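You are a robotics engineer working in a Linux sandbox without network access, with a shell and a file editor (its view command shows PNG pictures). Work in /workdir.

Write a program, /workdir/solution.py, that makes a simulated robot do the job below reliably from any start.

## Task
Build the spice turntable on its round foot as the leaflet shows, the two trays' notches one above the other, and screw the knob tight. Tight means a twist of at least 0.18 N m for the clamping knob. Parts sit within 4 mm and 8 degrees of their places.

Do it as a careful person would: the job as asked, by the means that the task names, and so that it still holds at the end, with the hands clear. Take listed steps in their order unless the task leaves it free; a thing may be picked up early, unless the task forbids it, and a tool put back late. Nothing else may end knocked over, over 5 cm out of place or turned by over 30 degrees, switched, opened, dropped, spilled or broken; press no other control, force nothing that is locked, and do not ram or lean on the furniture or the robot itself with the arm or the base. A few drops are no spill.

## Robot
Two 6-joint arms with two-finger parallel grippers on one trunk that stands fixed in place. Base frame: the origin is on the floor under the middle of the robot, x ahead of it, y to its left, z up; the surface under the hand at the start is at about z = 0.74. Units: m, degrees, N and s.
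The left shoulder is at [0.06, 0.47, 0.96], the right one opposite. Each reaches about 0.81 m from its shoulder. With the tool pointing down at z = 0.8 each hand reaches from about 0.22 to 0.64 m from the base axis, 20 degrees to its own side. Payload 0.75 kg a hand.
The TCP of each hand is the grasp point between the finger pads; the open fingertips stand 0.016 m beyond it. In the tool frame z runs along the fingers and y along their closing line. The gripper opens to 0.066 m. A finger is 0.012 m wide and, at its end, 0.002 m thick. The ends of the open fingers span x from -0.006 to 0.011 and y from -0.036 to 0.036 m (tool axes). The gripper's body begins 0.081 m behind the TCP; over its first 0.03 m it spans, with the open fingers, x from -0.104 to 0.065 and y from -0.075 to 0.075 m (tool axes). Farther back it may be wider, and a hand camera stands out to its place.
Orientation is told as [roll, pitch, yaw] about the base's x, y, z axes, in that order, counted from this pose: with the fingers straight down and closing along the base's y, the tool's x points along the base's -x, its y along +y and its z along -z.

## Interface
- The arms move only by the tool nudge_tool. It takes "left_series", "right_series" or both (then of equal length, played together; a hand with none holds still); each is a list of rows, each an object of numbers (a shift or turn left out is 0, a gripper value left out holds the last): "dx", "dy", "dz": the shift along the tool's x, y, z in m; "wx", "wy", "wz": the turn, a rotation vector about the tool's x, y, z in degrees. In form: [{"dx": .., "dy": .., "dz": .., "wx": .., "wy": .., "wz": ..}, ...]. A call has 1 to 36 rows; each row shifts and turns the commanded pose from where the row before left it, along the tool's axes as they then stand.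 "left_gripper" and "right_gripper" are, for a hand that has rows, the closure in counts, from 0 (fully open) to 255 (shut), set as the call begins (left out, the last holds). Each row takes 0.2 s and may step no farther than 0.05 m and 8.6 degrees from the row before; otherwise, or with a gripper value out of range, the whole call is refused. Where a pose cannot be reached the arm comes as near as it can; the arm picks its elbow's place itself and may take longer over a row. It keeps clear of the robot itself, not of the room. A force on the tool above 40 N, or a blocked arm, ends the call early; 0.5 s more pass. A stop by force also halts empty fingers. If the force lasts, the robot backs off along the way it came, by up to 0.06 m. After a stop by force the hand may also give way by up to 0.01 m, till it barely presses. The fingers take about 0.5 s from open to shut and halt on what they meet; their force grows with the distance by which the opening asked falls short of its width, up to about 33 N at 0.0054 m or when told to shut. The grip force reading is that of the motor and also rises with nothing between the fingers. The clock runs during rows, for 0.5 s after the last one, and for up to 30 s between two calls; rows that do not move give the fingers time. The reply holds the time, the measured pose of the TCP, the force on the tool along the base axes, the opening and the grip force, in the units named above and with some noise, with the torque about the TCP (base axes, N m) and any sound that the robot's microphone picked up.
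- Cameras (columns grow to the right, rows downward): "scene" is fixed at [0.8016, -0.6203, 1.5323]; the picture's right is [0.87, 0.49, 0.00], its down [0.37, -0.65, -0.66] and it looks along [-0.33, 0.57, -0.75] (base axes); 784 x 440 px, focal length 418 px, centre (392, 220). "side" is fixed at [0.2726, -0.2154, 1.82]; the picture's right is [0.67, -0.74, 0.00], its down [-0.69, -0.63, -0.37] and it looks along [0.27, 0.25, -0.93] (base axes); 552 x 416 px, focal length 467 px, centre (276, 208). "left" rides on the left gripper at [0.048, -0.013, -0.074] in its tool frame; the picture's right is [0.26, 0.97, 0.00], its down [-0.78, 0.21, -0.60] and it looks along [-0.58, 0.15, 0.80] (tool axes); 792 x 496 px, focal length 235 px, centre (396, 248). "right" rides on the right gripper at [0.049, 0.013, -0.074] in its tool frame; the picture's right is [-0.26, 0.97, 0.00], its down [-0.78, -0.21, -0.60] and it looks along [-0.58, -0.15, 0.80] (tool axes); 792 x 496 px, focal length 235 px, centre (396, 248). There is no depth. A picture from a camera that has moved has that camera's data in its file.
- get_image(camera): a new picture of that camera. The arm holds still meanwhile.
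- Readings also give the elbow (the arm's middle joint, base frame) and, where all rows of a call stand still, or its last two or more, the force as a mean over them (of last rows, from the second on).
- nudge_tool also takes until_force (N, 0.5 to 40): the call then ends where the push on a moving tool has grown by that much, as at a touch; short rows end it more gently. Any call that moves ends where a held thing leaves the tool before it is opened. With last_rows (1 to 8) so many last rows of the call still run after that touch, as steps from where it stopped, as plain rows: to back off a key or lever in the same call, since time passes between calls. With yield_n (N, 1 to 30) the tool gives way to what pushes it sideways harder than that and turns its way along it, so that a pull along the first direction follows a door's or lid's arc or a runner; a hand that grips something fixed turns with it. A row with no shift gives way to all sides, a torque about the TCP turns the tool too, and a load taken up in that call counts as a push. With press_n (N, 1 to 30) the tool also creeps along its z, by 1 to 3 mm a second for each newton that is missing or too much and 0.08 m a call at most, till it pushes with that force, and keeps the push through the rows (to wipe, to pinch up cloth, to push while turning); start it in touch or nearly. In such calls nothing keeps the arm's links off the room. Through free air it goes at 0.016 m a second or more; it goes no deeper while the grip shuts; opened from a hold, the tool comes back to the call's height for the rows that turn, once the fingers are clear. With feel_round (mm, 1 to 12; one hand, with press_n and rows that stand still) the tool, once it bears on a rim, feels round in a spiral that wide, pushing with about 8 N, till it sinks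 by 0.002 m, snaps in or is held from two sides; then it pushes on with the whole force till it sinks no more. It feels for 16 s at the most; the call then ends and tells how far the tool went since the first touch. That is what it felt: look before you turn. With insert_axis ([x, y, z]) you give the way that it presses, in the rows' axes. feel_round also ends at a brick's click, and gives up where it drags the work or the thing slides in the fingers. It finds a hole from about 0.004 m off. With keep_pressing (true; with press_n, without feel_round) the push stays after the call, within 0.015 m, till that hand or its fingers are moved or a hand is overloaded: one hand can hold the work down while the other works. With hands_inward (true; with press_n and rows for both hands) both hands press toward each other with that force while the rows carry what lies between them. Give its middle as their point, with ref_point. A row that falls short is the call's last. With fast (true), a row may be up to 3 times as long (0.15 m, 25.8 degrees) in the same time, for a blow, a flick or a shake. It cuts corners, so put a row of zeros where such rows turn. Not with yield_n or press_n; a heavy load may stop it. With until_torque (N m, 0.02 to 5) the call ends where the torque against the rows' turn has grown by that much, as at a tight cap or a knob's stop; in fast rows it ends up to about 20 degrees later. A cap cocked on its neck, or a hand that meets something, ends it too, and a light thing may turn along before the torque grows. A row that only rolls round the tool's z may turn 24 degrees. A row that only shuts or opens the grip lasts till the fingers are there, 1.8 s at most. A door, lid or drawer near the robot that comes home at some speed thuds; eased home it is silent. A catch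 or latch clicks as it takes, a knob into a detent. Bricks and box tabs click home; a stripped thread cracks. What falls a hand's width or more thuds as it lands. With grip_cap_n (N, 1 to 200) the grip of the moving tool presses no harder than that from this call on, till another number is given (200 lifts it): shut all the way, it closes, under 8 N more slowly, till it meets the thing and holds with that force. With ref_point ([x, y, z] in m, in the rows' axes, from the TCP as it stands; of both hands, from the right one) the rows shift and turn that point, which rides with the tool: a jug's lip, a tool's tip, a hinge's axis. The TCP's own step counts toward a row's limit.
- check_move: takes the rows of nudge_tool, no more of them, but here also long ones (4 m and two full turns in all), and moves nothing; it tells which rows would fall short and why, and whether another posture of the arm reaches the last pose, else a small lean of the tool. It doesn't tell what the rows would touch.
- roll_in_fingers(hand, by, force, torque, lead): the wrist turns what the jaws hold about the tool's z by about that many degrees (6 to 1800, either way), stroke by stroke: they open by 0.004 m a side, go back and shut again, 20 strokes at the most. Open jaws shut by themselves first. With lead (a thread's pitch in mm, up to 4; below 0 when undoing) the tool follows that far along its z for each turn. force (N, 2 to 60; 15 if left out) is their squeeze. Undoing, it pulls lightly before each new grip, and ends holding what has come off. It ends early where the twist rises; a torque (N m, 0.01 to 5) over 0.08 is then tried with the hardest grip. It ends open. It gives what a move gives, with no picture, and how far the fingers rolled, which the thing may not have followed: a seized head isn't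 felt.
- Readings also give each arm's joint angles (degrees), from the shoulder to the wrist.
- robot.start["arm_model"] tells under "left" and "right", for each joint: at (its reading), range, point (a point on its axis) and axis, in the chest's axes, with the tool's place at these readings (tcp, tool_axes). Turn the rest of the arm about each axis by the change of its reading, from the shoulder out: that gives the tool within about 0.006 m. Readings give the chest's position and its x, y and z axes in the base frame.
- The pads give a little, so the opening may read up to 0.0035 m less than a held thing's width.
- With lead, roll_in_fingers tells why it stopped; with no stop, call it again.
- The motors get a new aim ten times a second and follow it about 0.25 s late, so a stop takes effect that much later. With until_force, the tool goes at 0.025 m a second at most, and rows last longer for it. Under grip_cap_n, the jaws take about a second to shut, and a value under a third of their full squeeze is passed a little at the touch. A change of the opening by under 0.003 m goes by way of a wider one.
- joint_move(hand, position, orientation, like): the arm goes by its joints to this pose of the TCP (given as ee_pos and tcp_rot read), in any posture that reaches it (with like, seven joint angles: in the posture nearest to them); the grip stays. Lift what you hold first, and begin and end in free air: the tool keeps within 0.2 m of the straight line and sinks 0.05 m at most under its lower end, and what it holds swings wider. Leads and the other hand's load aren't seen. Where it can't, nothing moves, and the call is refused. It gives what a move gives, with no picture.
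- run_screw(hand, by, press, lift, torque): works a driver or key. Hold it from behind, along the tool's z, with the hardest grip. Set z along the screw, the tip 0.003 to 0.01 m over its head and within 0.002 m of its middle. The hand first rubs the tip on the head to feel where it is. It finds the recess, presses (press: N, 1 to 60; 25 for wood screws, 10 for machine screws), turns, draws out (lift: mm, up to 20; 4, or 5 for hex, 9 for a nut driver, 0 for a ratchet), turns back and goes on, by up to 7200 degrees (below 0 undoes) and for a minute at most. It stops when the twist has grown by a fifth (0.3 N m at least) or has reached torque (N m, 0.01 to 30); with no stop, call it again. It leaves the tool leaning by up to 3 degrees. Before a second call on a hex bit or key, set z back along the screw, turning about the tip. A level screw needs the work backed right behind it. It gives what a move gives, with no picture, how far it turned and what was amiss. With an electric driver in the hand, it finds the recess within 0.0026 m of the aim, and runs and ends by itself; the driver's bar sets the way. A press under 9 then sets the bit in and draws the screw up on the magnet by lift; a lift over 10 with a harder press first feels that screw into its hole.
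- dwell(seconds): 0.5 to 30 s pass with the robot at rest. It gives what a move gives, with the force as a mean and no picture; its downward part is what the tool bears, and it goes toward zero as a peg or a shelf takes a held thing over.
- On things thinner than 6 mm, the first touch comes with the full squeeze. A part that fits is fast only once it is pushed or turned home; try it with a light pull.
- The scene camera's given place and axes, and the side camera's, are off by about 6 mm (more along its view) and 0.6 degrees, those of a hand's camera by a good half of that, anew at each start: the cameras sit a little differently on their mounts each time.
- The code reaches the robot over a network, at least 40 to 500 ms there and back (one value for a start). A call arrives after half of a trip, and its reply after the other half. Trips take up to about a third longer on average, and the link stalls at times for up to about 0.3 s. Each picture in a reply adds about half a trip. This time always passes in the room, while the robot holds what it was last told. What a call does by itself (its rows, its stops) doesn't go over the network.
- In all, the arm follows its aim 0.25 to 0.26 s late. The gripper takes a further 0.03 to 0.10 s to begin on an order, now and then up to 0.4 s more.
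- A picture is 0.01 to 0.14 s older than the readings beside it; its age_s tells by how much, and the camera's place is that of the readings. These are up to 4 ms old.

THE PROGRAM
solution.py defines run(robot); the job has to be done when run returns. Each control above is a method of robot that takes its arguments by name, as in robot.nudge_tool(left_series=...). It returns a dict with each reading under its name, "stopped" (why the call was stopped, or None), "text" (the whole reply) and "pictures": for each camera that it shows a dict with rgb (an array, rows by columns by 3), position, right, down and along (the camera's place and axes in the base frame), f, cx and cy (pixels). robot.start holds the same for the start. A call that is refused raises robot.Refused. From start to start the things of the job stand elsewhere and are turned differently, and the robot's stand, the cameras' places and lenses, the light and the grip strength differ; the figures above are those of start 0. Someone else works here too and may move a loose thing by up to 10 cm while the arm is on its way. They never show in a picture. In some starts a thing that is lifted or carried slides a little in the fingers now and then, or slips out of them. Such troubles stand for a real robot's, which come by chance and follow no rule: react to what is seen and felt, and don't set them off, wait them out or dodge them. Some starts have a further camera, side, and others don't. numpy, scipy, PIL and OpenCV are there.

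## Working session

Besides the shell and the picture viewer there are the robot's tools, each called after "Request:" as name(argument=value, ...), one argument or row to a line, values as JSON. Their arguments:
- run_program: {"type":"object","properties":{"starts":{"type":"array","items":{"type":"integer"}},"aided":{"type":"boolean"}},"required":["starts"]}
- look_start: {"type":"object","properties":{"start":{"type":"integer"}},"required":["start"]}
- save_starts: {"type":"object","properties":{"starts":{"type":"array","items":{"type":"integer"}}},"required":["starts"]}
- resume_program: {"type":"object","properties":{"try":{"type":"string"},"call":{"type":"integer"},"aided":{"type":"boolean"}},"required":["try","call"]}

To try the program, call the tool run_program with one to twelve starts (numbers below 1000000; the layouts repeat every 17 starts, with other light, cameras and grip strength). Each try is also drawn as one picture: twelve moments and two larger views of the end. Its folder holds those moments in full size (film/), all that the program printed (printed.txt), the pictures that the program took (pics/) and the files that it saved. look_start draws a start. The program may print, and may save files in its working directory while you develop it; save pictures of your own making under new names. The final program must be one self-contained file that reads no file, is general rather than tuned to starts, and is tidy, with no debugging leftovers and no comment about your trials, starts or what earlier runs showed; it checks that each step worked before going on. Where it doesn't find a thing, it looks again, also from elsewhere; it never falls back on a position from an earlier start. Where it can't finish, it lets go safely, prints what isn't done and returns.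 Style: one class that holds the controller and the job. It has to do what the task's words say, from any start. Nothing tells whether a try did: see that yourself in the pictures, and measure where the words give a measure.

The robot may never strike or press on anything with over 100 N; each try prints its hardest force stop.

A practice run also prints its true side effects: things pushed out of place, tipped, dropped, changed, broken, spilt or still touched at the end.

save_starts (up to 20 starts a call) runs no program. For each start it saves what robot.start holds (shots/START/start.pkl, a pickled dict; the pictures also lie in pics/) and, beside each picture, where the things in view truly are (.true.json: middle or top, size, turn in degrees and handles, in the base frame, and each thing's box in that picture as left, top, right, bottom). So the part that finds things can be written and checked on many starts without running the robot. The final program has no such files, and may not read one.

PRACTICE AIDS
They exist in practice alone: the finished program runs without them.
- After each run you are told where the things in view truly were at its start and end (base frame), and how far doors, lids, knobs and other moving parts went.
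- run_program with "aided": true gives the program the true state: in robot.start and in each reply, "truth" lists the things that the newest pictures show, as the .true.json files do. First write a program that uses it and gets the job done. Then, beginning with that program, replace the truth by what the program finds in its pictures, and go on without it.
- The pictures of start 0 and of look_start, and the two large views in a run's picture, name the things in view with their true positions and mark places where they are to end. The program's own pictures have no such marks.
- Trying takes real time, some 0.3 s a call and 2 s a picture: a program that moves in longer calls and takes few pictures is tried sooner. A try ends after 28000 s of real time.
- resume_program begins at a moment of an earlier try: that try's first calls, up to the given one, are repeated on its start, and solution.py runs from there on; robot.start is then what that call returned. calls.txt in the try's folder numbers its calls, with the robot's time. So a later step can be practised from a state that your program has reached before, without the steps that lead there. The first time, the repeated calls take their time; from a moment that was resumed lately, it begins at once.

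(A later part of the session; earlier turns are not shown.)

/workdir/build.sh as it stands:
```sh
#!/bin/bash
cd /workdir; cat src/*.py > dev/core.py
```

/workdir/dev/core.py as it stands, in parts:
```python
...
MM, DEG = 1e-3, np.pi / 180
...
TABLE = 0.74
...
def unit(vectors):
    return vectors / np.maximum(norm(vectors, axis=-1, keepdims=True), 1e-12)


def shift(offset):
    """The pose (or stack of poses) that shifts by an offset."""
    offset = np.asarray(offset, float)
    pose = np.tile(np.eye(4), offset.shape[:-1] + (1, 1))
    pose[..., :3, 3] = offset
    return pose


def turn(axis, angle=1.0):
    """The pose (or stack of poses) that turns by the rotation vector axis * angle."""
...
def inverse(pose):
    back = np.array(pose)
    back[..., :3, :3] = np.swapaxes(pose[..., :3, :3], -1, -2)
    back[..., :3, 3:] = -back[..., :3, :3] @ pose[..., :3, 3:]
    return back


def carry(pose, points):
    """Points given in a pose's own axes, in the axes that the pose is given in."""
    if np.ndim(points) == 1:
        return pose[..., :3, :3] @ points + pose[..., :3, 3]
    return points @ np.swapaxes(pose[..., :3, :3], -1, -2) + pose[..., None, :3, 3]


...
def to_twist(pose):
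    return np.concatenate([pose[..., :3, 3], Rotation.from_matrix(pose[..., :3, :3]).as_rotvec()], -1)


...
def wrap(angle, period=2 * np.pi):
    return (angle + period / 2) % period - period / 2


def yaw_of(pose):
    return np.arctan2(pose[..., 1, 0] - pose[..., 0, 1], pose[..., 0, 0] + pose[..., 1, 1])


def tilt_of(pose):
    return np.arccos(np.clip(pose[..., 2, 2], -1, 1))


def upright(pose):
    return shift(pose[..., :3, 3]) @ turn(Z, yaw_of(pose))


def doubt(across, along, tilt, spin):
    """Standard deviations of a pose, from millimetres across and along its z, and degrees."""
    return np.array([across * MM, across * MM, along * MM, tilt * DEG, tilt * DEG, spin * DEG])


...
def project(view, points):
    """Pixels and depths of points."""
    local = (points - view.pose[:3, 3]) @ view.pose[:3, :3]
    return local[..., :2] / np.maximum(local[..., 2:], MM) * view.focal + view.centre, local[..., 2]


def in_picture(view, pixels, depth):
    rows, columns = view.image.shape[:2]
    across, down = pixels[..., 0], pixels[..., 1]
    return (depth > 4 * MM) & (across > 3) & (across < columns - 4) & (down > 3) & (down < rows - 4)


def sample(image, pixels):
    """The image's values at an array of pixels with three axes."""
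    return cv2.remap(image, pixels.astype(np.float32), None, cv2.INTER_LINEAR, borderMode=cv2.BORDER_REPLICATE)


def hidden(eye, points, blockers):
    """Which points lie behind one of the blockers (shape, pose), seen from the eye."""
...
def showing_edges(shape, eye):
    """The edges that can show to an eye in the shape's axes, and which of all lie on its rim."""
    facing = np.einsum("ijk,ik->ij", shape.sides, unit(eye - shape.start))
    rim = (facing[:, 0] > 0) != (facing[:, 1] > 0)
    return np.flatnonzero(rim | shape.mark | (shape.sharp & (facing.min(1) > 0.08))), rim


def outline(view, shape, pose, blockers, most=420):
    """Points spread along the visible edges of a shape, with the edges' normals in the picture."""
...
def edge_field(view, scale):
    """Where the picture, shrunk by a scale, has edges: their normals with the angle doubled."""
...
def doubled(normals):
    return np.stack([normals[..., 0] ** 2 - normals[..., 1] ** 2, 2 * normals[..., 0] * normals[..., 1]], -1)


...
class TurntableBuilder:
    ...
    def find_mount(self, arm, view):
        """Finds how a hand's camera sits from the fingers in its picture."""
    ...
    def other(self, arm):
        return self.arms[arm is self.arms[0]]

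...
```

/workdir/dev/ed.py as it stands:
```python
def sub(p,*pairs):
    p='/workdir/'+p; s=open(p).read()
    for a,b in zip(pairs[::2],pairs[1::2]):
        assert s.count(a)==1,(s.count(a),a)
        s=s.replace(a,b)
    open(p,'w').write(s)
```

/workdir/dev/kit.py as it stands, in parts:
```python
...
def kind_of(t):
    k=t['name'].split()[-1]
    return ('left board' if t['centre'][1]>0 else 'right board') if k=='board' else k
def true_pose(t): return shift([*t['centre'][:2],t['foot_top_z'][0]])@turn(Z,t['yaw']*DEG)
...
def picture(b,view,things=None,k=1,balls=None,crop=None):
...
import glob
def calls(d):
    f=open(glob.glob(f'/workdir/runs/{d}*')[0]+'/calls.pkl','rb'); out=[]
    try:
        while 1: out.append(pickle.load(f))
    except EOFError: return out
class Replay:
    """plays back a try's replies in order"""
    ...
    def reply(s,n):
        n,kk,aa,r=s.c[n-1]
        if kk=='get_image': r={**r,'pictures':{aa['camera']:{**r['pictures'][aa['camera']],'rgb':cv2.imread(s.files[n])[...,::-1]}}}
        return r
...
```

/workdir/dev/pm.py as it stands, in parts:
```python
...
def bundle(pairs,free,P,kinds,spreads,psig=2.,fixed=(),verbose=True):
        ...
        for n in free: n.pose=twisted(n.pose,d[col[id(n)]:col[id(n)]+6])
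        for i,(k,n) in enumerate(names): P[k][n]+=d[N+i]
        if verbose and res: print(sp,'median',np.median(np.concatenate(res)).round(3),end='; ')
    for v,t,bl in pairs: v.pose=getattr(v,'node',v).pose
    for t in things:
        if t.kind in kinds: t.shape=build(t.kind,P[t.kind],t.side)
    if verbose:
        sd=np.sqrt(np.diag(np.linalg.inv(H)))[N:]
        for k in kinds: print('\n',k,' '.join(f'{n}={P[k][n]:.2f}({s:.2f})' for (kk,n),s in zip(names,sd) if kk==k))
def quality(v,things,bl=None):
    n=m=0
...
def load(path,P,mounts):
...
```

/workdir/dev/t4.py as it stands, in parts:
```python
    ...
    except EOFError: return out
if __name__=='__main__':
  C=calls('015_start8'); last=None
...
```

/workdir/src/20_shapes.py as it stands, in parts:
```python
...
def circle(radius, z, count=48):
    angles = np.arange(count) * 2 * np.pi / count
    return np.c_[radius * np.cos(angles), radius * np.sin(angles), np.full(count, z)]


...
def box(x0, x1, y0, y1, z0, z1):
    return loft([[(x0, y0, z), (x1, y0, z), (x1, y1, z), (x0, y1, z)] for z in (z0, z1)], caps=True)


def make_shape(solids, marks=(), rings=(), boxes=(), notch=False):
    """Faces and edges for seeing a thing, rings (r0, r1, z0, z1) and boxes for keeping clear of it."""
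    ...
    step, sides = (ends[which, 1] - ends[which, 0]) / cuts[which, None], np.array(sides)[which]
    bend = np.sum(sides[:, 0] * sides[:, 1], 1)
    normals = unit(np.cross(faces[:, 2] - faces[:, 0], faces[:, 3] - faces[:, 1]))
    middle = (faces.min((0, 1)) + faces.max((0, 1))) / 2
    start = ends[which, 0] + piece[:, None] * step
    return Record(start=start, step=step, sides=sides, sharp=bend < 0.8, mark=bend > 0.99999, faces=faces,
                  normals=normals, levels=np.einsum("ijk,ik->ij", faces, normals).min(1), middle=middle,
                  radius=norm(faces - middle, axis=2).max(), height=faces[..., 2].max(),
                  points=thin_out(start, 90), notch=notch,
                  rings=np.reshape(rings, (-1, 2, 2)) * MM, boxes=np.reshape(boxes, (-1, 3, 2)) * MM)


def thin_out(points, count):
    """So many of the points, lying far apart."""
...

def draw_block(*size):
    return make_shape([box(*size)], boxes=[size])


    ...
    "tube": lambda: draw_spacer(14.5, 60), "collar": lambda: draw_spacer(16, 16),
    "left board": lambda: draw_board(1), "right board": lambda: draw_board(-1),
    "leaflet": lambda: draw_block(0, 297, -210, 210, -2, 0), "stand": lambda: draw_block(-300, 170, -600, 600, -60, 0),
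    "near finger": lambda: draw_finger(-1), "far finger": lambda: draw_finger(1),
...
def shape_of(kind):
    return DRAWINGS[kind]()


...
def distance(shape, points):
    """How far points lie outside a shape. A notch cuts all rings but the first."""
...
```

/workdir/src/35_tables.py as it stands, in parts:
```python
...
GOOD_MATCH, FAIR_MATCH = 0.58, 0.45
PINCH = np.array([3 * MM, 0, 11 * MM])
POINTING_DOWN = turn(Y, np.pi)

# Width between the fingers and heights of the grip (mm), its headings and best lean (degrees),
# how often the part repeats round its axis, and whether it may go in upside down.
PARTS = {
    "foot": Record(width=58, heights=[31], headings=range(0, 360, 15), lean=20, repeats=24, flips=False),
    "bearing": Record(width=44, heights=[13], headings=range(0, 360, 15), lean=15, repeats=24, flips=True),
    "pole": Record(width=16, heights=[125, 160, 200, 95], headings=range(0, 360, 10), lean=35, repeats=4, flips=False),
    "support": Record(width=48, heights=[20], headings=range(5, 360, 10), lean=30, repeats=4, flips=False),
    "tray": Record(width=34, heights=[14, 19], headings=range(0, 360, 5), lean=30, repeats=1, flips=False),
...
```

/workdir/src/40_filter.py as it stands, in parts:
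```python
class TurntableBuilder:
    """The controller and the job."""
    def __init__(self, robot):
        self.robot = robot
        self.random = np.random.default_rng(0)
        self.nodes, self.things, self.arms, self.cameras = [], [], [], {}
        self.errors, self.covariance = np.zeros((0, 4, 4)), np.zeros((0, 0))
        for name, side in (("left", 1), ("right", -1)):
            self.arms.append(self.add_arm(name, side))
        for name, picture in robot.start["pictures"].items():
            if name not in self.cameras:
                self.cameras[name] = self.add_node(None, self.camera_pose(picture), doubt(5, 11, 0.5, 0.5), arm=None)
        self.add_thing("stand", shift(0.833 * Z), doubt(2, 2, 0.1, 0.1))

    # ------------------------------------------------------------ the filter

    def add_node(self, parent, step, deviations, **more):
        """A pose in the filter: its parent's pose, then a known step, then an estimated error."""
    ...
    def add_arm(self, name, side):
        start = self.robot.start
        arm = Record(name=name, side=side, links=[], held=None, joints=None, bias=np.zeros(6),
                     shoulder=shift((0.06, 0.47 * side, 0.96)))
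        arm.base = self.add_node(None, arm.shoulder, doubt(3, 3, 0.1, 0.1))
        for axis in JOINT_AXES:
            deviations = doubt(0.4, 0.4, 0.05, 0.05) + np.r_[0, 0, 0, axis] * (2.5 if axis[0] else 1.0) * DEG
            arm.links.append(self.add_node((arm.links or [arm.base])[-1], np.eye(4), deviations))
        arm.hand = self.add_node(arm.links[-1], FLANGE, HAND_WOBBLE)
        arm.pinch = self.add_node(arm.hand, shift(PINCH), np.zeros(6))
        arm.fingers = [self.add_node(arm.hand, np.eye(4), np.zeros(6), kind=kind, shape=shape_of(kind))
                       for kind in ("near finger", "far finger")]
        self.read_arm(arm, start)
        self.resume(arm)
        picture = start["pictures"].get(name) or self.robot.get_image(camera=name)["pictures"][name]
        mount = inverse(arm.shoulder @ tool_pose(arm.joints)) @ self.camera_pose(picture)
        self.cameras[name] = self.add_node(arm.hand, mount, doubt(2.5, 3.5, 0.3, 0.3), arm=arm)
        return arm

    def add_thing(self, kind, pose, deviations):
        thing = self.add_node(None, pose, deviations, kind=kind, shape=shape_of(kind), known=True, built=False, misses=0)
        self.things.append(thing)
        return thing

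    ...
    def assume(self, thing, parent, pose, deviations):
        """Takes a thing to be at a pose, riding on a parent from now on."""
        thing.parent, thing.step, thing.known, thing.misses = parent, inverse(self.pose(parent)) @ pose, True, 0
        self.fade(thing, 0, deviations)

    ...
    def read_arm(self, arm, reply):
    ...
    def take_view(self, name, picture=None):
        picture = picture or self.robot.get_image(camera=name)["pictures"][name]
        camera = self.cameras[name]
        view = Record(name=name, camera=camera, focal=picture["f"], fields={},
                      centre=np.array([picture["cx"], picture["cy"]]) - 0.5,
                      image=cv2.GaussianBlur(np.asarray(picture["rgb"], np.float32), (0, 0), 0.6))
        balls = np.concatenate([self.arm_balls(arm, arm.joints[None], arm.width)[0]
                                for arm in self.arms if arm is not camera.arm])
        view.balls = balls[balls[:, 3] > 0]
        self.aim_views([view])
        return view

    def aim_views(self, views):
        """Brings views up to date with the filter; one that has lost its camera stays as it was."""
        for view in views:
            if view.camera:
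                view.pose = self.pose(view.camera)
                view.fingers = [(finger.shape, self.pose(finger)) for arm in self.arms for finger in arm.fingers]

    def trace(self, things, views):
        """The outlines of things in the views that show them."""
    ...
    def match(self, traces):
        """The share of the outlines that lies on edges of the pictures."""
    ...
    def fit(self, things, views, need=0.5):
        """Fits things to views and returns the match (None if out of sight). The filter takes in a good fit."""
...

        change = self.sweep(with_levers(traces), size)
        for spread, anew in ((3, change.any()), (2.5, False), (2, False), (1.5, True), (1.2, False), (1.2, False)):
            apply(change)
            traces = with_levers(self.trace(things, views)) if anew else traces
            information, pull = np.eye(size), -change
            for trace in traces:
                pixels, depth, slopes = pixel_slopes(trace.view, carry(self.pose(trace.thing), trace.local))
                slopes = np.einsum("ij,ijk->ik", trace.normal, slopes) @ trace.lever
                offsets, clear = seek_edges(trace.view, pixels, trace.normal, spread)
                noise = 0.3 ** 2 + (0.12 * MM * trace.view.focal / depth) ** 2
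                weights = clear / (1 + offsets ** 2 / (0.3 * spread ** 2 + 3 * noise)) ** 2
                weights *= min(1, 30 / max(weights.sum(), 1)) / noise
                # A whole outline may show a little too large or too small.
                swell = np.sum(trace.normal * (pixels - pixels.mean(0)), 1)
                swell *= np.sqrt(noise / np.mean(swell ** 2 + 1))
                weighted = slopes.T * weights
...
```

View /workdir/v/m.jpg

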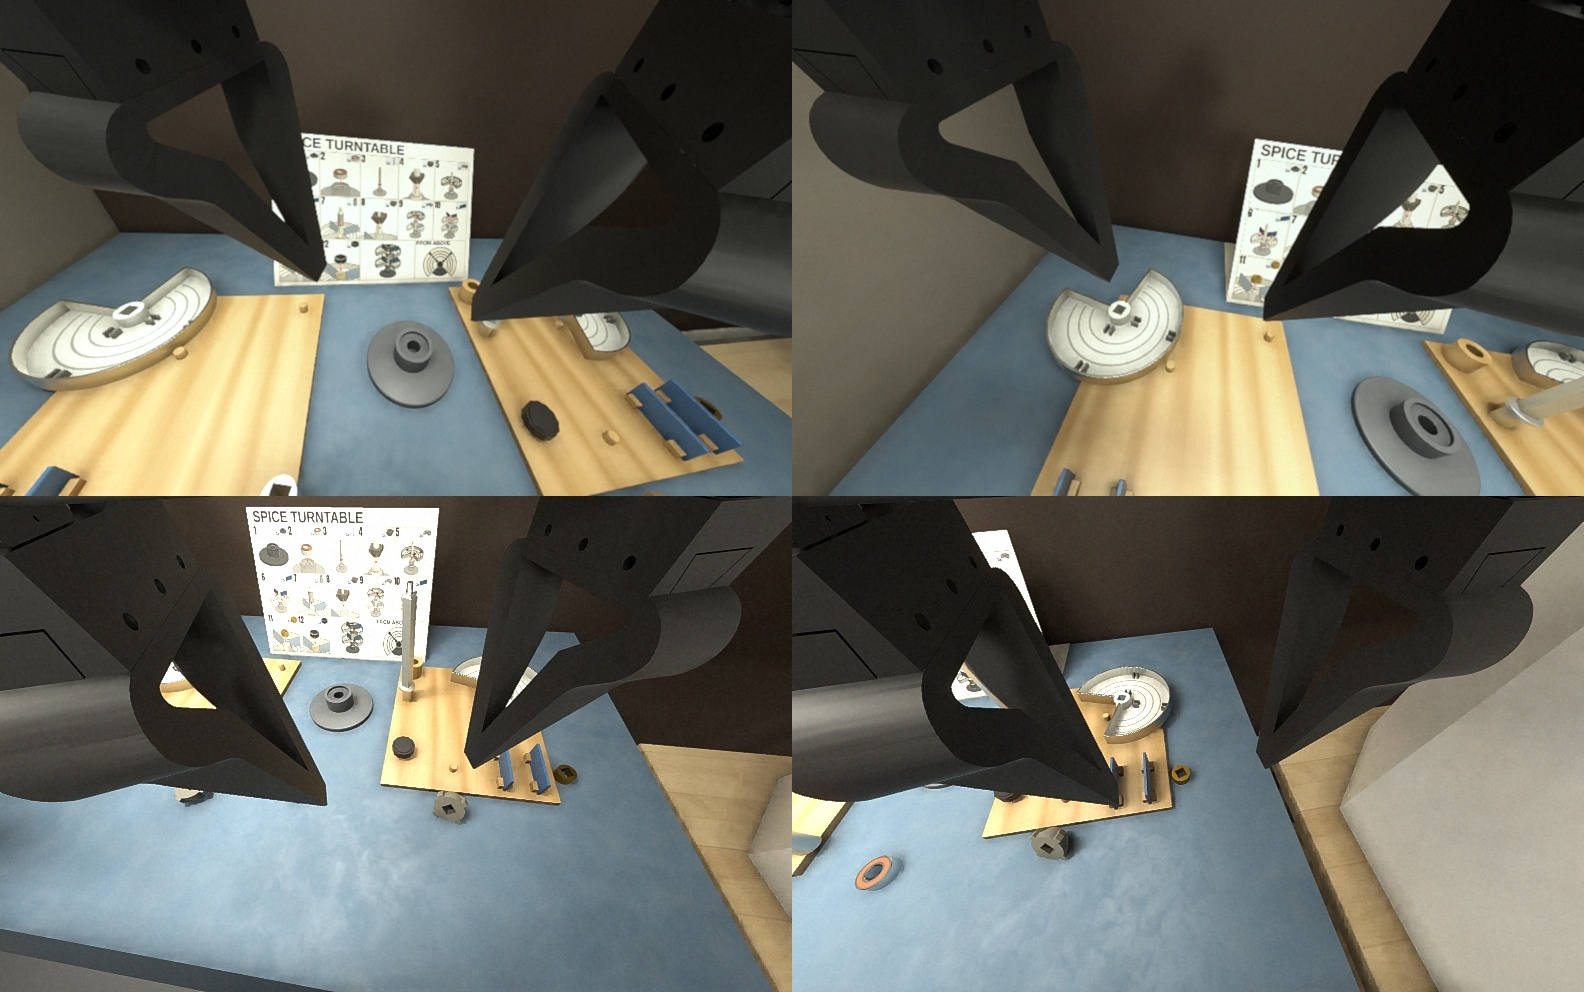

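```bash
cd /workdir && cat > src/32_search.py <<'EOF'
# ---------------------------------------------------------------- searching pictures for a shape

SIGHTS = thin_out(unit(np.random.default_rng(0).normal(size=(4000, 3))), 150)
CELL = 0.004
GROUND = np.stack(np.meshgrid(np.arange(0.18, 0.95, CELL), np.arange(-0.62, 0.7, CELL), indexing="ij"), 2)


@lru_cache(None)
def sketch(kind, sight, count=40):
    """Points on a shape's edges as it shows from one of the sights, then points a little farther along."""
    shape = shape_of(kind)
    eye = shape.middle + 0.7 * SIGHTS[sight]
    edges, rim = showing_edges(shape, eye)
    points, steps = shape.start[edges] + shape.step[edges] / 2, shape.step[edges]
    weights = norm(np.cross(steps, SIGHTS[sight]), axis=1) * (1 + rim[edges]) * ~hidden(eye, points, [(shape, np.eye(4))])
    which = np.searchsorted(np.cumsum(weights), (np.arange(count) + 0.5) / count * weights.sum())
    return np.r_[points[which], points[which] + MM * unit(steps[which])].astype(np.float32)


def likeness(view, kind, poses, blur):
    """How well a shape, at each of the poses, meets the view's unexplained edges to within a blur."""
    shape, result = shape_of(kind), np.zeros(len(poses))
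    middles = carry(poses, shape.middle)
    pixels, depth = project(view, middles)
    shown = in_picture(view, pixels, depth - 0.02)
    if shown.any():
        scale = 2 ** int(np.clip(np.log2(blur * view.focal / np.median(depth[shown])), 0, 4))
        field = edge_field(view, scale)
        field = field * cv2.resize(view.unexplained, field.shape[1::-1], interpolation=cv2.INTER_AREA)[..., None]
        sights = np.argmax(np.einsum("ij,ijk->ik", view.pose[:3, 3] - middles[shown], poses[shown, :3, :3]) @ SIGHTS.T, 1)
        sights, which = np.unique(sights, return_inverse=True)
        local = carry((inverse(view.pose) @ poses[shown]).astype(np.float32), np.array([sketch(kind, s) for s in sights])[which])
        pixels = local[..., :2] / np.maximum(local[..., 2:], MM) * np.float32(view.focal / scale)
        first, second = np.split(pixels + ((view.centre + 0.5) / scale - 0.5).astype(np.float32), 2, 1)
        met = cv2.remap(field, np.ascontiguousarray(first), None, cv2.INTER_LINEAR)
        result[shown] = -np.einsum("ijk,ijk->i", met, doubled(unit(second - first))) / first.shape[1]
    return result * np.sqrt(view.focal / np.maximum(depth, 0.15) * MM)


def clutter(views, heights):
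    """For each cell of the ground, how many unexplained edges the views show just above it."""
    total = count = 0
    for view in views:
        pixels, depth = project(view, np.dstack([GROUND, heights + 0.012]))
        edges = cv2.GaussianBlur(norm(edge_field(view, 1), axis=2) * view.unexplained, (0, 0), 5)
        shown = in_picture(view, pixels, depth) * sample(view.uncovered, pixels)
        total, count = total + shown * np.sqrt(np.minimum(sample(edges, pixels), 0.2)), count + shown
    return total / (count + 0.5)


def at_rest(shape, poses, heights):
    """The poses, raised or lowered till the shape touches the ground."""
    points = carry(poses, shape.points)
    cells = np.clip(np.rint((points[..., :2] - GROUND[0, 0]) / CELL).astype(int), 0, np.array(heights.shape) - 1)
    return shift(np.outer((heights[cells[..., 0], cells[..., 1]] - points[..., 2]).max(1), Z)) @ poses


def leaders(shape, poses, scores, apart, count):
    """The best of the poses that lie apart from each other."""
    middles, scores, chosen = carry(poses, shape.middle), scores.copy(), []
    while len(chosen) < count and np.isfinite(scores.max()):
        chosen.append(scores.argmax())
        scores[norm(middles - middles[chosen[-1]], axis=1) < apart] = -np.inf
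    return chosen


EOF
cat > src/47_find.py <<'EOF'
    # ------------------------------------------------------------ finding

    def keep(self, view):
        """Ties a view to a thing on the table, so that it stays good when the arm moves on."""
        if view.camera.arm:
            view.camera = next(thing for thing in self.things if thing.known and thing.parent is None)
            view.offset = inverse(self.pose(view.camera)) @ view.pose
        view.postures = None
        return view

    def mask(self, view):
        """Notes where a view is not covered by the arms or the leaflet, and where no known edge lies."""
        free = np.ones(view.image.shape[:2], np.float32)
        for pixel, depth, radius in zip(*project(view, view.balls[:, :3]), view.balls[:, 3]):
            if depth > 0.03:
                cv2.circle(free, pixel.astype(int).tolist(), int(radius * view.focal / depth), 0, -1)
        known = [(thing.shape, self.pose(thing)) for thing in self.things if thing.known]
        for shape, pose in view.fingers + [item for item in known if item[0] is shape_of("leaflet")]:
            corners, depths = project(view, carry(pose, shape.faces))
            for face in np.rint(corners[depths.min(1) > 4 * MM]).astype(np.int32):
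                cv2.fillConvexPoly(free, face, 0)
        view.uncovered = cv2.erode(free, np.ones((7, 7)))
        for shape, pose in known:
            pixels = project(view, carry(pose, outline(view, shape, pose, known, 2500).local))[0]
            free[tuple(np.rint(pixels).astype(int).T[::-1])] = 0
        view.unexplained = view.uncovered * cv2.erode(free, np.ones((5, 5)))

    def ground_heights(self):
        """For each cell of the ground, the height of the table, a board or the floor of a loose tray."""
        heights = np.full(GROUND.shape[:2], TABLE)
        for thing in self.things:
            floor = {"left board": 0.012, "right board": 0.012, "tray": 0.004, "foot": 0.0125}.get(thing.kind)
            if thing.known and floor and thing.parent is None:
                pose = self.pose(thing)
                level = np.dstack([GROUND, np.full(heights.shape, pose[2, 3] + floor / 2)]).reshape(-1, 3)
                inside = distance(thing.shape, carry(inverse(upright(pose)), level)).reshape(heights.shape) < 0
                heights[inside] = np.maximum(heights[inside], pose[2, 3] + floor)
        return heights

    def candidates(self, kind, views, heights, chances, fallen):
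        """The likeliest poses of a shape: many are drawn by chance, and the best ones bred on."""
        shape, random = shape_of(kind), self.random
        chances = cv2.GaussianBlur(chances, (0, 0), shape.breadth / 3 / CELL).ravel() ** 4 + 1e-12
        count = 9000 if fallen or shape.breadth > 0.035 else 3000
        places = GROUND.reshape(-1, 2)[random.choice(len(chances), count, p=chances / chances.sum())]
        tilts = random.choice([0, 15, 30, 45, 60, 75, 90, 90, 90, 120, 180] if shape.height < 0.1 else [87, 90], count) * fallen
        poses = (shift(np.c_[places, np.zeros(count)]) @ turn(Z, random.uniform(0, 7, count))
                 @ (LEAFLET_STANCE if kind == "leaflet" else turn(X, tilts * DEG)) @ shift(-shape.middle))
        blurs = np.geomspace(max(shape.breadth / 8, 3 * MM), 1.2 * MM, 6 + 2 * fallen)

        def rated(poses, blur):
            poses = at_rest(shape, poses, heights)
            return poses, sum(likeness(view, kind, poses, blur) for view in views)

        poses, scores = rated(poses, blurs[0])
        for stage, blur in enumerate(blurs):
            best = poses[leaders(shape, poses, scores, blur * (stage + 1) / 2, max(40 >> stage, 6))]
            twists = random.normal(size=(len(best), 1200 // len(best), 6))
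            twists *= doubt(blur / MM, 0, 1.5 * fallen * blur / shape.radius / DEG, blur / shape.breadth / DEG)
            twists[:, ::4] *= (0.2, 0.2, 0, 0.2, 0.2, 0)
            twists[:, ::4, 5] = random.integers(0, 24, twists[:, ::4].shape[:2]) * 15 * DEG
            twists[:, 0] = 0
            brood = shift(twists[..., :3]) @ best[:, None] @ shift(shape.middle) @ turn(twists[..., 3:]) @ shift(-shape.middle)
            poses, scores = rated(brood.reshape(-1, 4, 4), blur)
            winners = scores.reshape(len(best), -1).argmax(1) + np.arange(len(best)) * twists.shape[1]
            poses, scores = poses[winners], scores[winners]
        chosen = leaders(shape, poses, scores, 0.02, 5)
        return poses[chosen], scores[chosen]

EOF
python3 - <<'EOF'
import sys; sys.path.insert(0,'dev')
from ed import sub
sub('src/20_shapes.py',"points=thin_out(start, 90), notch=notch,","breadth=norm((faces - middle)[..., :2], axis=2).max(), points=thin_out(start, 90), notch=notch,")
sub('src/35_tables.py',"POINTING_DOWN = turn(Y, np.pi)\n","POINTING_DOWN = turn(Y, np.pi)\nLEAFLET_STANCE = turn(Y, -60 * DEG)\n")
sub('src/40_filter.py','''        view = Record(name=name, camera=camera, focal=picture["f"], fields={},
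''','''        view = Record(name=name, camera=camera, offset=np.eye(4), live=True, focal=picture["f"], fields={},
''','''        """Brings views up to date with the filter; one that has lost its camera stays as it was."""
        for view in views:
            if view.camera:
                view.pose = self.pose(view.camera)
                view.fingers = [(finger.shape, self.pose(finger)) for arm in self.arms for finger in arm.fingers]
''','''        """Brings views up to date with the filter."""
        for view in views:
            pose = self.pose(view.camera) @ view.offset
            if view.live:
                view.fingers = [(finger.shape, self.pose(finger)) for arm in self.arms for finger in arm.fingers]
            else:
                view.fingers = [(shape, pose @ inverse(view.pose) @ place) for shape, place in view.fingers]
            view.pose = pose
''',"held=None, joints=None, bias=np.zeros(6),","held=None, joints=None, bias=np.zeros(6), push=np.zeros(3),")
sub('src/47_find.py',"view.postures = None","view.live = False")
EOF
printf '\n' >> src/45_look.py; ./build.sh
cat > dev/f1.py <<'EOF'
from kit import *
def truths(r):
    out=list(r.start['truth'])
    for c in r.c:
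        for t in c[3].get('truth') or []:
            if not any(o['name']==t['name'] and norm(np.subtract(o['centre'],t['centre']))<.005 for o in out): out.append(t)
    return out
def err(T,kind,pose):
    ts=[t for t in T if kind_of(t)==kind]
    if not ts: return np.round(pose[:3,3],3).tolist(),round(yaw_of(pose)/DEG)
    c=carry(pose,shape_of(kind).middle); t=min(ts,key=lambda t:norm(c-t['centre']))
    return round(norm(c-t['centre'])*1e3),round(wrap(yaw_of(pose)/DEG-t['yaw'],360/(PARTS[kind].repeats if kind in PARTS else 1)))
if __name__=='__main__':
  for s in sys.argv[1:]:
    r=Replay(f'032_start{s}/'); T=truths(r); b=TurntableBuilder(r)
    views=[b.keep(b.take_view('scene',r.start['pictures']['scene']))]
    for a in b.arms: b.read_arm(a,r.reply(19))
    views.append(b.keep(b.take_view('scene',r.reply(21)['pictures']['scene'])))
    for v in views: b.mask(v)
    H=b.ground_heights(); C=clutter(views,H); print('==',s)
    for kind in('right board','left board','leaflet','tray','foot'):
        t=time.time(); P,S=b.candidates(kind,views,H,C,False); print(kind,[(err(T,kind,p),round(float(x),2)) for p,x in zip(P[:3],S)],round(time.time()-t,1))
EOF
export OMP_NUM_THREADS=1; sed -i "s#glob.glob(f'/workdir/runs/{d}\*')\[0\]#rundir(d)#g; s#^def calls(d):#def rundir(d): return '/workdir/runs/'+d[:-1] if d.endswith('/') else glob.glob(f'/workdir/runs/{d}*')[0]\ndef calls(d):#" dev/kit.py; python3 dev/f1.py 0 2 7 11
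```

```text
== 0
right board [((6, 0), 0.64), ((593, -175), 0.4), ((601, 3), 0.25)] 0.7
left board [((583, 174), 0.67), ((17, -3), 0.35), ((567, -95), 0.34)] 0.6
leaflet [(([0.795, 0.09, 0.749], -1), 0.87), (([0.184, -0.439, 0.756], -1), 0.6), (([0.377, -0.241, 1.051], -148), 0.48)] 0.5
tray [((14, -1), 0.83), ((23, 0), 0.48), ((23, 0), 0.42)] 0.6
foot [((8, 3), 0.78), ((319, 4), 0.41), ((311, -1), 0.38)] 0.5
== 2
right board [((1, 1), 0.58), ((565, -180), 0.36), ((568, 2), 0.33)] 0.5
left board [((571, 1), 0.46), ((11, -1), 0.44), ((22, -14), 0.23)] 0.4
leaflet [(([0.825, 0.013, 0.743], 1), 0.82), (([0.795, -0.048, 0.771], 8), 0.57), (([0.642, -0.194, 1.025], 8), 0.38)] 0.4
tray [((13, 0), 0.56), ((15, 0), 0.41), ((127, -145), 0.29)] 0.5
foot [((9, 5), 0.63), ((317, -7), 0.38), ((350, -6), 0.32)] 0.9
== 7
right board [((570, -179), 0.4), ((308, 90), 0.25), ((308, 92), 0.23)] 1.0
left board [((19, 1), 0.47), ((755, -178), 0.28), ((780, -180), 0.26)] 0.7
leaflet [(([0.916, 0.091, 1.003], -179), 0.91), (([0.89, -0.513, 0.76], -143), 0.47), (([0.744, -0.506, 0.752], -106), 0.27)] 0.4
tray [((16, 2), 0.51), ((23, 1), 0.42), ((31, 25), 0.33)] 0.4
foot [((16, 0), 0.65), ((478, -5), 0.38), ((447, -6), 0.37)] 0.4
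== 11
right board [((561, 0), 0.36), ((724, 178), 0.17), ((734, 176), 0.16)] 0.5
left board [((10, -1), 0.36), ((792, 0), 0.31), ((34, 1), 0.23)] 0.6
leaflet [(([0.776, 0.032, 0.759], -2), 0.74), (([0.934, 0.057, 1.007], -178), 0.73), (([0.789, -0.49, 1.03], 43), 0.27)] 0.5
tray [((19, -1), 0.55), ((19, -2), 0.39), ((296, -52), 0.25)] 0.5
foot [((12, -3), 0.72), ((400, -5), 0.3), ((131, 7), 0.24)] 0.7
```

```bash
cd /workdir && python3 - <<'EOF'
import sys; sys.path.insert(0,'dev')
from ed import sub
sub('src/35_tables.py',"LEAFLET_STANCE = turn(Y, -60 * DEG)\n","")
sub('src/20_shapes.py','''def draw_block(*size):
    return make_shape([box(*size)], boxes=[size])
''','''def draw_leaflet():
    sheet = carry(shift(5.6 * Z) @ turn(Y, -60 * DEG), box(0, 297, -210, 210, -2, 0))
    return make_shape([sheet, box(40, 44, -2, 2, 0, 4)],
                      boxes=[(z / 1.73, 155, -210, 210, z, z + 22) for z in range(0, 260, 22)])


def draw_stand():
    size = (-300, 170, -600, 600, -60, 0)
    return make_shape([box(*size)], boxes=[size])
''','''"leaflet": lambda: draw_block(0, 297, -210, 210, -2, 0), "stand": lambda: draw_block(-300, 170, -600, 600, -60, 0),''','''"leaflet": draw_leaflet, "stand": draw_stand,''')
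sub('src/32_search.py','''def clutter(views, heights):
    """For each cell of the ground, how many unexplained edges the views show just above it."""
    total = count = 0
    for view in views:
        pixels, depth = project(view, np.dstack([GROUND, heights + 0.012]))
        edges = cv2.GaussianBlur(norm(edge_field(view, 1), axis=2) * view.unexplained, (0, 0), 5)
        shown = in_picture(view, pixels, depth) * sample(view.uncovered, pixels)
        total, count = total + shown * np.sqrt(np.minimum(sample(edges, pixels), 0.2)), count + shown
    return total / (count + 0.5)
''','''def clutter(view):
    edges = cv2.GaussianBlur(norm(edge_field(view, 1), axis=2) * view.unexplained, (0, 0), 5)
    return np.sqrt(np.clip(edges, 0, 0.2))


def wood(view):
    return np.clip((view.image[..., 0] - view.image[..., 2] - 20) / 40, 0, 1)


def over_ground(measure, views, heights):
    """For each cell of the ground, the mean of a measure over the views that show it."""
    total = count = 0
    for view in views:
        pixels, depth = project(view, np.dstack([GROUND, heights + 0.012]))
        shown = in_picture(view, pixels, depth) * sample(view.uncovered, pixels)
        total, count = total + shown * sample(measure(view), pixels), count + shown
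    return total / (count + 0.5)
''')
sub('src/47_find.py','''(LEAFLET_STANCE if kind == "leaflet" else turn(X, tilts * DEG))''','turn(X, tilts * DEG)')
sub('dev/f1.py',"C=clutter(views,H)","C=over_ground(clutter,views,H); W=over_ground(wood,views,H)","views,H,C,False","views,H,W*(GROUND[...,1]*(1 if 'left' in kind else -1)>0) if 'board' in kind else C,False","P[:3]","P[:2]","; print(kind,[","; print(kind[:5],[",",round(time.time()-t,1))",",end=' ')","print('==',s)","print('\\n==',s,end=' ')")
EOF
./build.sh; export OMP_NUM_THREADS=1; python3 dev/f1.py 0 1 2 5 7 9 11 12 14 15 16 27 | tr -d '(),'
```

```text
== 0 right [6 0 0.64 27 -90 0.39] left  [10 0 0.48 171 -31 0.21] leafl [[0.795 0.081 0.74] 0 1.06 [0.185 -0.402 0.74] 0 0.74] tray [14 -1 0.83 23 0 0.48] foot [8 4 0.78 318 4 0.41] 
== 1 right [19 0 0.45 165 89 0.32] left  [31 94 0.37 46 -71 0.25] leafl [[0.191 -0.273 0.74] 0 0.91 [0.191 -0.223 0.74] 0 0.89] tray [22 -1 0.67 38 1 0.46] foot [20 1 0.53 396 -6 0.4] 
== 2 right [1 1 0.58 233 -5 0.22] left  [11 -1 0.44 22 -14 0.23] leafl [[0.824 0.012 0.74] 1 0.87 [0.494 0.411 0.74] -89 0.31] tray [12 0 0.56 16 0 0.41] foot [9 5 0.63 316 7 0.38] 
== 5 right [6 0 0.56 19 -89 0.32] left  [8 1 0.46 98 5 0.24] leafl [[0.733 0.037 0.74] 1 0.92 [0.893 -0.414 0.74] -180 0.43] tray [13 1 0.57 14 2 0.43] foot [8 -3 0.69 346 7 0.28] 
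== 7 right [229 0 0.27 102 2 0.25] left  [19 1 0.47 49 1 0.27] leafl [[0.767 0.09 0.74] 1 0.91 [0.963 -0.428 0.74] -180 0.4] tray [16 2 0.51 23 1 0.42] foot [17 2 0.65 478 -6 0.37] 
== 9 right [8 0 0.46 166 89 0.29] left  [7 -2 0.47 78 -3 0.26] leafl [[0.783 0.084 0.74] 1 0.93 [0.175 -0.342 0.74] 1 0.67] tray [17 -1 0.73 24 2 0.5] foot [8 3 0.51 357 -2 0.36] 
== 11 right [11 0 0.5 11 90 0.36] left  [10 -1 0.36 35 1 0.23] leafl [[0.789 0.056 0.74] 0 0.9 [0.914 -0.441 0.74] -180 0.4] tray [19 -2 0.53 19 -2 0.39] foot [11 -3 0.72 400 -5 0.3] 
== 12 right [18 0 0.55 61 -179 0.29] left  [27 1 0.46 41 91 0.27] leafl [[0.778 -0.124 0.74] 178 0.77 [0.794 0.081 0.74] 2 0.76] tray [26 1 0.44 46 8 0.37] foot [22 -6 0.64 360 -5 0.27] 
== 14 right [5 -1 0.72 53 -2 0.37] left  [2 -3 0.45 20 1 0.33] leafl [[0.776 0.056 0.74] -1 1.08 [0.271 -0.439 0.74] 0 0.55] tray [15 7 0.7 19 0 0.52] foot [3 6 0.78 416 2 0.41] 
== 15 right [11 0 0.5 69 0 0.24] left  [12 1 0.43 100 -178 0.26] leafl [[0.715 0.057 0.74] 0 0.93 [0.906 -0.446 0.74] 180 0.43] tray [15 -1 0.48 16 2 0.37] foot [13 3 0.46 310 -5 0.24] 
== 16 right [2 1 0.4 354 -8 0.33] left  [13 -2 0.38 114 -77 0.21] leafl [[0.733 0.06 0.74] 0 0.9 [0.226 -0.346 0.74] -1 0.58] tray [13 0 0.67 13 1 0.42] foot [12 -4 0.65 426 -6 0.33] 
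== 27 right [17 -1 0.58 20 -90 0.33] left  [17 2 0.4 36 -91 0.26] leafl [[0.746 0.061 0.74] 0 0.84 [0.949 -0.545 0.74] -135 0.7] tray [27 -4 0.42 26 2 0.42] foot [16 -1 0.6 336 -5 0.3] 
```

```bash
cd /workdir && cat >> src/47_find.py <<'EOF'
    def try_out(self, thing, pose, views, need):
        """Fits a missing thing near a pose in the views that show it best, and returns the match."""
        self.assume(thing, None, pose, doubt(2, 2, 5, 5) if tilt_of(pose) > 0.1 * DEG else doubt(2, 1, 0.3, 4))
        traces = sorted(self.trace([thing], views), key=lambda trace: -len(trace.local) * trace.gap)
        quality = self.fit([thing], [trace.view for trace in traces[:4]], need) or 0
        thing.known = quality >= need
        return quality

    def overlaps(self, shape, pose):
        points = carry(pose, shape.middle + 0.8 * (shape.points - shape.middle))
        return any(np.mean(distance(thing.shape, carry(inverse(self.pose(thing)), points)) < -MM) > 0.15
                   or norm(carry(self.pose(thing), thing.shape.middle) - carry(pose, shape.middle)) < 0.008
                   for thing in self.things if thing.known)

    def missing(self, *kinds):
        return [thing for thing in self.things if not thing.known and thing.kind in (kinds or INVENTORY)]

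    def find(self, kinds, views):
        """Finds what is missing of some kinds. Where two kinds claim one spot, the better match has it."""
        kinds = [kind for kind in kinds if self.missing(kind)]
        if not kinds:
            return
        self.aim_views(views)
        for view in views:
            self.mask(view)
        heights, offers = self.ground_heights(), []
        busy = over_ground(clutter, views, heights)
        for kind, fallen in product(kinds, (False, True)):
            if fallen and kind not in SMALL:
                continue
            chances = busy
            if "board" in kind:
                chances = over_ground(wood, views, heights) * ((GROUND[..., 1] > 0) == ("left" in kind))
            poses, scores = self.candidates(kind, views, heights, chances, fallen)
            for pose, score in list(zip(poses, scores))[:len(self.missing(kind)) + 1]:
                quality = self.try_out(self.missing(kind)[0], pose, views, np.inf)
                offers.append(Record(kind=kind, pose=pose, score=score, fallen=fallen, quality=quality, worth=quality - 0.05 * fallen))
        for offer in sorted(offers, key=lambda offer: -offer.worth):
            if offer.worth >= 0.5 and self.missing(offer.kind) and not self.overlaps(shape_of(offer.kind), offer.pose):
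                offer.taken = self.try_out(self.missing(offer.kind)[0], offer.pose, views, FAIR_MATCH)
        return offers

EOF
python3 - <<'EOF'
import sys; sys.path.insert(0,'dev')
from ed import sub
sub('src/35_tables.py',"\n# Width between",'''
INVENTORY = {"right board": 1, "left board": 1, "leaflet": 1, "tray": 2, "foot": 1, "divider": 4,
             "pole": 1, "support": 2, "tube": 1, "bearing": 1, "collar": 1, "knob": 1}
FURNITURE, LARGE, SMALL = list(INVENTORY)[:3], list(INVENTORY)[3:5], list(INVENTORY)[5:]

# Width between''')
sub('src/40_filter.py','''doubt(2, 2, 0.1, 0.1))
''','''doubt(2, 2, 0.1, 0.1))
        for kind, count in INVENTORY.items():
            for _ in range(count):
                self.add_thing(kind, np.eye(4), np.zeros(6)).known = False
''')
sub('src/47_find.py',"for thing in self.things if thing.known and thing.parent is None)","for thing in self.things[1:] + self.things[:1] if thing.known)")
EOF
cat > dev/f2.py <<'EOF'
from f1 import *
def show(T,offers):
    for kind in dict.fromkeys(o.kind for o in offers or []):
        os_=sorted([o for o in offers if o.kind==kind],key=lambda o:-o.worth)
        print(' ',kind[:5],' | '.join(f"{'*' if hasattr(o,'taken') else ''}{'F'+str(round(tilt_of(o.pose)/DEG)) if o.fallen else ''} e{err(T,kind,o.pose)[0]} s{o.score:.2f} q{o.quality:.2f}" for o in os_))
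def run(s,loud):
    r=Replay(f'032_start{s}/'); T=truths(r); b=TurntableBuilder(r); pics=r.start['pictures']; t0=time.time(); sh=(lambda o:show(T,o)) if loud else (lambda o:0)
    m=[b.find_mount(a,b.take_view(a.name,pics[a.name])) for a in b.arms]
    def at(n):
        for a in b.arms: b.read_arm(a,r.reply(min(n-1,19)))
        (name,p),=r.reply(n)['pictures'].items(); return b.take_view(name,p)
    views=[b.keep(b.take_view('scene',pics['scene'])),b.keep(at(21))]; print('==',s,m)
    sh(b.find(FURNITURE,views)); sh(b.find(LARGE,views)); qs=[]
    for n in (8,6,10,12,16,14,18,20)+((22,) if int(s)%2 else ()):
        v=at(n); qs.append(b.fit([t for t in b.things[1:] if t.known],[v],FAIR_MATCH)); views.append(b.keep(v))
    print('  missing',[t.kind for t in b.missing(*FURNITURE,*LARGE)],np.array(qs,float),round(time.time()-t0))
    sh(b.find(FURNITURE,views)); sh(b.find(LARGE,views)); sh(b.find(SMALL,views))
    print('  ',' '.join(f"{t.kind[:4]}:{err(T,t.kind,b.pose(t)) if t.known else 'MISSING'}{'T'+str(round(tilt_of(b.pose(t))/DEG)) if t.known and tilt_of(b.pose(t))>.03 else ''}".replace(', ','/') for t in b.things[1:] if t.kind!='leaflet'),round(time.time()-t0),'s')
    return b,views,T
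if __name__=='__main__':
    for s in sys.argv[2:]: run(s,int(sys.argv[1]))
EOF
./build.sh; export OMP_NUM_THREADS=1; python3 dev/f2.py 1 1 9
```

```text
== 1 [True, True]
  right  e19 s0.45 q0.24 |  e165 s0.31 q0.18
  left  * e28 s0.40 q0.55 |  e24 s0.33 q0.46
  leafl * e[0.192, -0.196, 0.74] s0.88 q0.68 |  e[0.191, -0.275, 0.74] s0.90 q0.66
  tray * e33 s0.40 q0.71 | * e26 s0.66 q0.52 |  e31 s0.44 q0.31
  foot * e24 s0.53 q0.65 |  e392 s0.40 q0.28
  missing ['right board'] [0.   0.63 0.   0.   0.   0.24 0.44 0.   0.  ] 10
  right * e22 s0.77 q0.54 |  e12 s0.51 q0.35
  divid F143 e413 s1.47 q0.50 | F75 e168 s1.35 q0.39 |  e415 s1.26 q0.31 |  e392 s1.42 q0.26 | F62 e253 s1.22 q0.30 |  e434 s1.16 q0.24 | F33 e422 s1.13 q0.24 | F21 e398 s1.53 q0.23
  pole F94 e328 s0.91 q0.31 |  e164 s1.01 q0.22 |  e189 s0.84 q0.22 | F92 e482 s0.90 q0.26
  suppo F124 e206 s0.97 q0.33 |  e78 s0.66 q0.27 |  e135 s0.62 q0.25 | F93 e239 s0.76 q0.25 | F50 e82 s0.74 q0.25 |  e27 s0.76 q0.00
  tube  e27 s0.87 q0.39 | F31 e540 s1.02 q0.38 | F3 e27 s0.88 q0.35 |  e464 s0.80 q0.28
  beari F48 e375 s1.21 q0.43 | F52 e25 s1.27 q0.37 |  e110 s0.99 q0.26 |  e26 s1.28 q0.00
  colla  e22 s0.96 q0.33 |  e99 s1.07 q0.33 | F51 e96 s1.15 q0.35 | F44 e291 s1.11 q0.27
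  knob  e198 s1.23 q0.34 | F1 e198 s1.22 q0.37 |  e96 s1.10 q0.26 | F4 e96 s1.14 q0.27
   righ:(20/0) left:(28/-180) tray:(31/0) tray:(26/-1) foot:(27/5) divi:MISSING divi:MISSING divi:MISSING divi:MISSING pole:MISSING supp:MISSING supp:MISSING tube:MISSING bear:MISSING coll:MISSING knob:MISSING 46 s
== 9 [True, True]
  right * e8 s0.46 q0.55 |  e171 s0.27 q0.27
  left  * e8 s0.48 q0.62 |  e99 s0.23 q0.39
  leafl * e[0.783, 0.084, 0.74] s0.93 q0.99 |  e[0.175, -0.342, 0.74] s0.67 q0.48
  tray * e4 s0.41 q0.66 | * e6 s0.60 q0.52 |  e16 s0.40 q0.29
  foot * e8 s0.51 q0.67 |  e390 s0.31 q0.26
  missing [] [0.   0.7  0.77 0.78 0.67 0.74 0.8  0.74 0.69] 8
  divid F37 e379 s1.53 q0.45 |  e257 s1.27 q0.39 |  e181 s1.09 q0.28 |  e259 s1.45 q0.24 |  e243 s1.25 q0.22 | F121 e477 s1.60 q0.21 | F5 e261 s1.61 q0.19 | F64 e483 s1.59 q0.00
  pole * e6 s1.09 q0.76 | F93 e492 s1.01 q0.18 |  e25 s0.49 q0.00 | F88 e499 s0.99 q0.00
  suppo * e4 s1.17 q0.61 | F1 e4 s1.11 q0.59 |  e184 s0.96 q0.24 |  e130 s0.96 q0.22 | F24 e123 s0.94 q0.25 | F39 e179 s1.11 q0.24
  tube * e6 s1.29 q0.72 | F132 e131 s1.04 q0.25 | F50 e152 s1.07 q0.23 |  e298 s0.90 q0.18
  beari * e5 s2.47 q0.70 | F1 e5 s2.45 q0.71 |  e192 s1.82 q0.32 | F10 e193 s1.92 q0.33
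  colla * e6 s1.53 q0.57 | F173 e6 s1.53 q0.58 |  e475 s1.75 q0.38 | F19 e471 s1.86 q0.39
  knob  e201 s2.03 q0.56 | F180 e201 s2.25 q0.57 | F0 e5 s2.25 q0.50 |  e6 s2.24 q0.44
   righ:(6/0) left:(6/0) tray:(6/2) tray:(6/0) foot:(6/5) divi:MISSING divi:MISSING divi:MISSING divi:MISSING pole:(5/0) supp:(4/0) supp:MISSING tube:(5/1) bear:(5/7) coll:(6/1) knob:MISSING 43 s
```

```bash
cd /workdir && cat > dev/f3.py <<'EOF'
from f1 import *
# calibrate with truth, save builder+views
def prep(s):
    r=Replay(f'032_start{s}/'); T=truths(r); b=TurntableBuilder(r); pics=r.start['pictures']
    m=[b.find_mount(a,b.take_view(a.name,pics[a.name])) for a in b.arms]
    for t in T:
        if not t['tilt']: b.assume(b.missing(kind_of(t))[0],None,true_pose(t),doubt(1,.3,.1,.5))
    views=[]; qs=[]
    for n in (8,6,10,12,16,14,18,20,21,22):
        for a in b.arms: b.read_arm(a,r.reply(min(n-1,19)))
        (name,p),=r.reply(n)['pictures'].items(); v=b.take_view(name,p); qs.append(b.fit([t for t in b.things[1:] if t.known and t.kind not in SMALL],[v],FAIR_MATCH)); views.append(b.keep(v))
    print(s,m,np.array(qs,float),to_twist(b.errors[b.cameras['scene'].slot])/doubt(1,1,1,1))
    return b,views,T
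out={}
for s in sys.argv[2:]:
    b,views,T=prep(s)
    for v in views:
        px,d=project(v,np.dstack([GROUND,np.full(GROUND.shape[:2],TABLE)])); b.mask(v); ok=in_picture(v,px,d)&(sample(v.uncovered,px)>.9)&(np.abs(GROUND[...,1])<.55); c=sample(v.image,px)[ok]; ref=np.median(c[c[:,2]>c[:,0]],0)
        F=np.log((v.image+10)/(ref+10))
        for tr in b.trace([t for t in b.things if t.known and t.kind!='stand'],[v]):
            px,_=project(v,carry(b.pose(tr.thing),tr.local)); mid,_=project(v,carry(b.pose(tr.thing),tr.thing.shape.middle)); f=sample(F,(mid+.72*(px-mid))[None])[0].mean(0)
            if len(px)>25: out.setdefault(tr.thing.kind,[]).append([f[1],f[0]-f[2],f[1]-(f[0]+f[2])/2,v.name in('left','right')])
pickle.dump(out,open(f'/tmp/col{sys.argv[1]}.pkl','wb'))
EOF
export OMP_NUM_THREADS=1; python3 dev/f3.py a 0 1 2 5 7 9 & python3 dev/f3.py b 11 12 14 15 16 27; wait; python3 - <<'EOF'
import pickle,numpy as np
np.set_printoptions(precision=2,suppress=True)
a,b=[pickle.load(open(f'/tmp/col{k}.pkl','rb')) for k in 'ab']
for k in a:
    d=np.array(a[k]+b[k]); print(k[:6].ljust(6),len(d),*[np.percentile(d[:,j],[3,16,50,84,97]) for j in range(3)])
EOF
```

```text
11 [True, True] [0.46 0.64 0.61 0.62 0.45 0.5  0.   0.   0.67 0.69] [-1.07  1.39 -1.96  0.18 -0.43  0.09]
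12 [True, True] [0.78 0.73 0.84 0.74 0.79 0.76 0.77 0.76 0.71 0.7 ] [ 1.78 -3.18  6.59 -0.73  0.29  0.31]
14 [True, True] [0.42 0.75 0.77 0.77 0.6  0.68 0.63 0.72 0.75 0.73] [ 2.54 -5.86 -7.25 -0.41 -0.   -0.59]
15 [True, True] [0.67 0.56 0.74 0.   0.58 0.62 0.64 0.65 0.67 0.65] [-0.71 -6.49  0.8   0.01  0.38 -0.21]
16 [True, True] [0.8  0.79 0.82 0.82 0.8  0.78 0.72 0.73 0.7  0.7 ] [ -8.19   2.19 -12.83   0.34   0.46  -0.29]
27 [True, True] [0.78 0.79 0.83 0.81 0.83 0.79 0.76 0.83 0.67 0.71] [ -3.07  -1.09 -10.97  -0.19  -0.35   0.05]
0 [True, True] [0.74 0.76 0.86 0.76 0.45 0.37 0.79 0.66 0.75 0.72] [ 0.81 -0.38 -0.6   0.03 -0.49 -0.05]
1 [True, True] [0.71 0.58 0.77 0.7  0.78 0.68 0.68 0.72 0.67 0.67] [-4.01 -2.38  5.21 -0.15 -0.55 -0.01]
2 [True, True] [0.5  0.69 0.8  0.71 0.6  0.   0.   0.69 0.7  0.72] [ 5.76 -1.52 -4.54  0.19 -0.08  0.76]
5 [True, True] [0.67 0.63 0.82 0.66 0.43 0.63 0.67 0.76 0.71 0.67] [ 0.78 -5.2   4.48  0.06  0.08  0.37]
7 [True, True] [0.71 0.72 0.82 0.71 0.43 0.67 0.   0.7  0.68 0.73] [ 0.78 -1.12  7.99  0.19  0.46  0.2 ]
9 [True, True] [0.51 0.67 0.68 0.67 0.6  0.64 0.74 0.57 0.6  0.66] [ -4.38 -13.37 -14.73  -0.96   0.18  -0.28]
right  120 [-0.74 -0.11  0.14  0.34  0.55] [0.39 0.48 0.62 0.75 0.84] [0.01 0.02 0.04 0.06 0.08]
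left b 112 [-1.1   0.04  0.33  0.52  0.67] [0.06 0.41 0.55 0.62 0.7 ] [-0.01  0.02  0.05  0.07  0.08]
tray   190 [-0.78  0.    0.32  0.45  0.55] [0.24 0.3  0.38 0.5  0.67] [-0.02 -0.01  0.01  0.02  0.05]
foot   109 [-1.18 -0.17 -0.08  0.1   0.22] [0.21 0.22 0.24 0.25 0.38] [-0.03 -0.02 -0.02 -0.02 -0.01]
divide 263 [-0.7  -0.52 -0.36 -0.17  0.06] [-0.23 -0.15  0.    0.12  0.31] [-0.05 -0.04 -0.02 -0.01  0.  ]
pole   87 [-0.65  0.04  0.14  0.35  0.51] [0.2  0.26 0.36 0.46 0.54] [-0.01  0.    0.01  0.02  0.03]
suppor 116 [-0.38 -0.21 -0.05  0.09  0.3 ] [0.3  0.33 0.36 0.43 0.49] [-0.01 -0.    0.    0.01  0.02]
tube   60 [-0.4  -0.29 -0.14 -0.02  0.26] [0.13 0.18 0.47 0.6  0.64] [-0.    0.    0.01  0.03  0.04]
knob   51 [-1.07 -0.82 -0.51 -0.16  0.08] [0.17 0.26 0.29 0.4  0.51] [-0.03 -0.02 -0.02 -0.01 -0.  ]
bearin 58 [-0.28 -0.15  0.    0.19  0.44] [0.28 0.33 0.55 0.92 1.  ] [-0.08 -0.07 -0.05 -0.04 -0.02]
collar 56 [-0.9  -0.65 -0.16  0.15  0.39] [0.49 0.64 0.96 1.19 1.4 ] [0.03 0.12 0.2  0.28 0.33]
```

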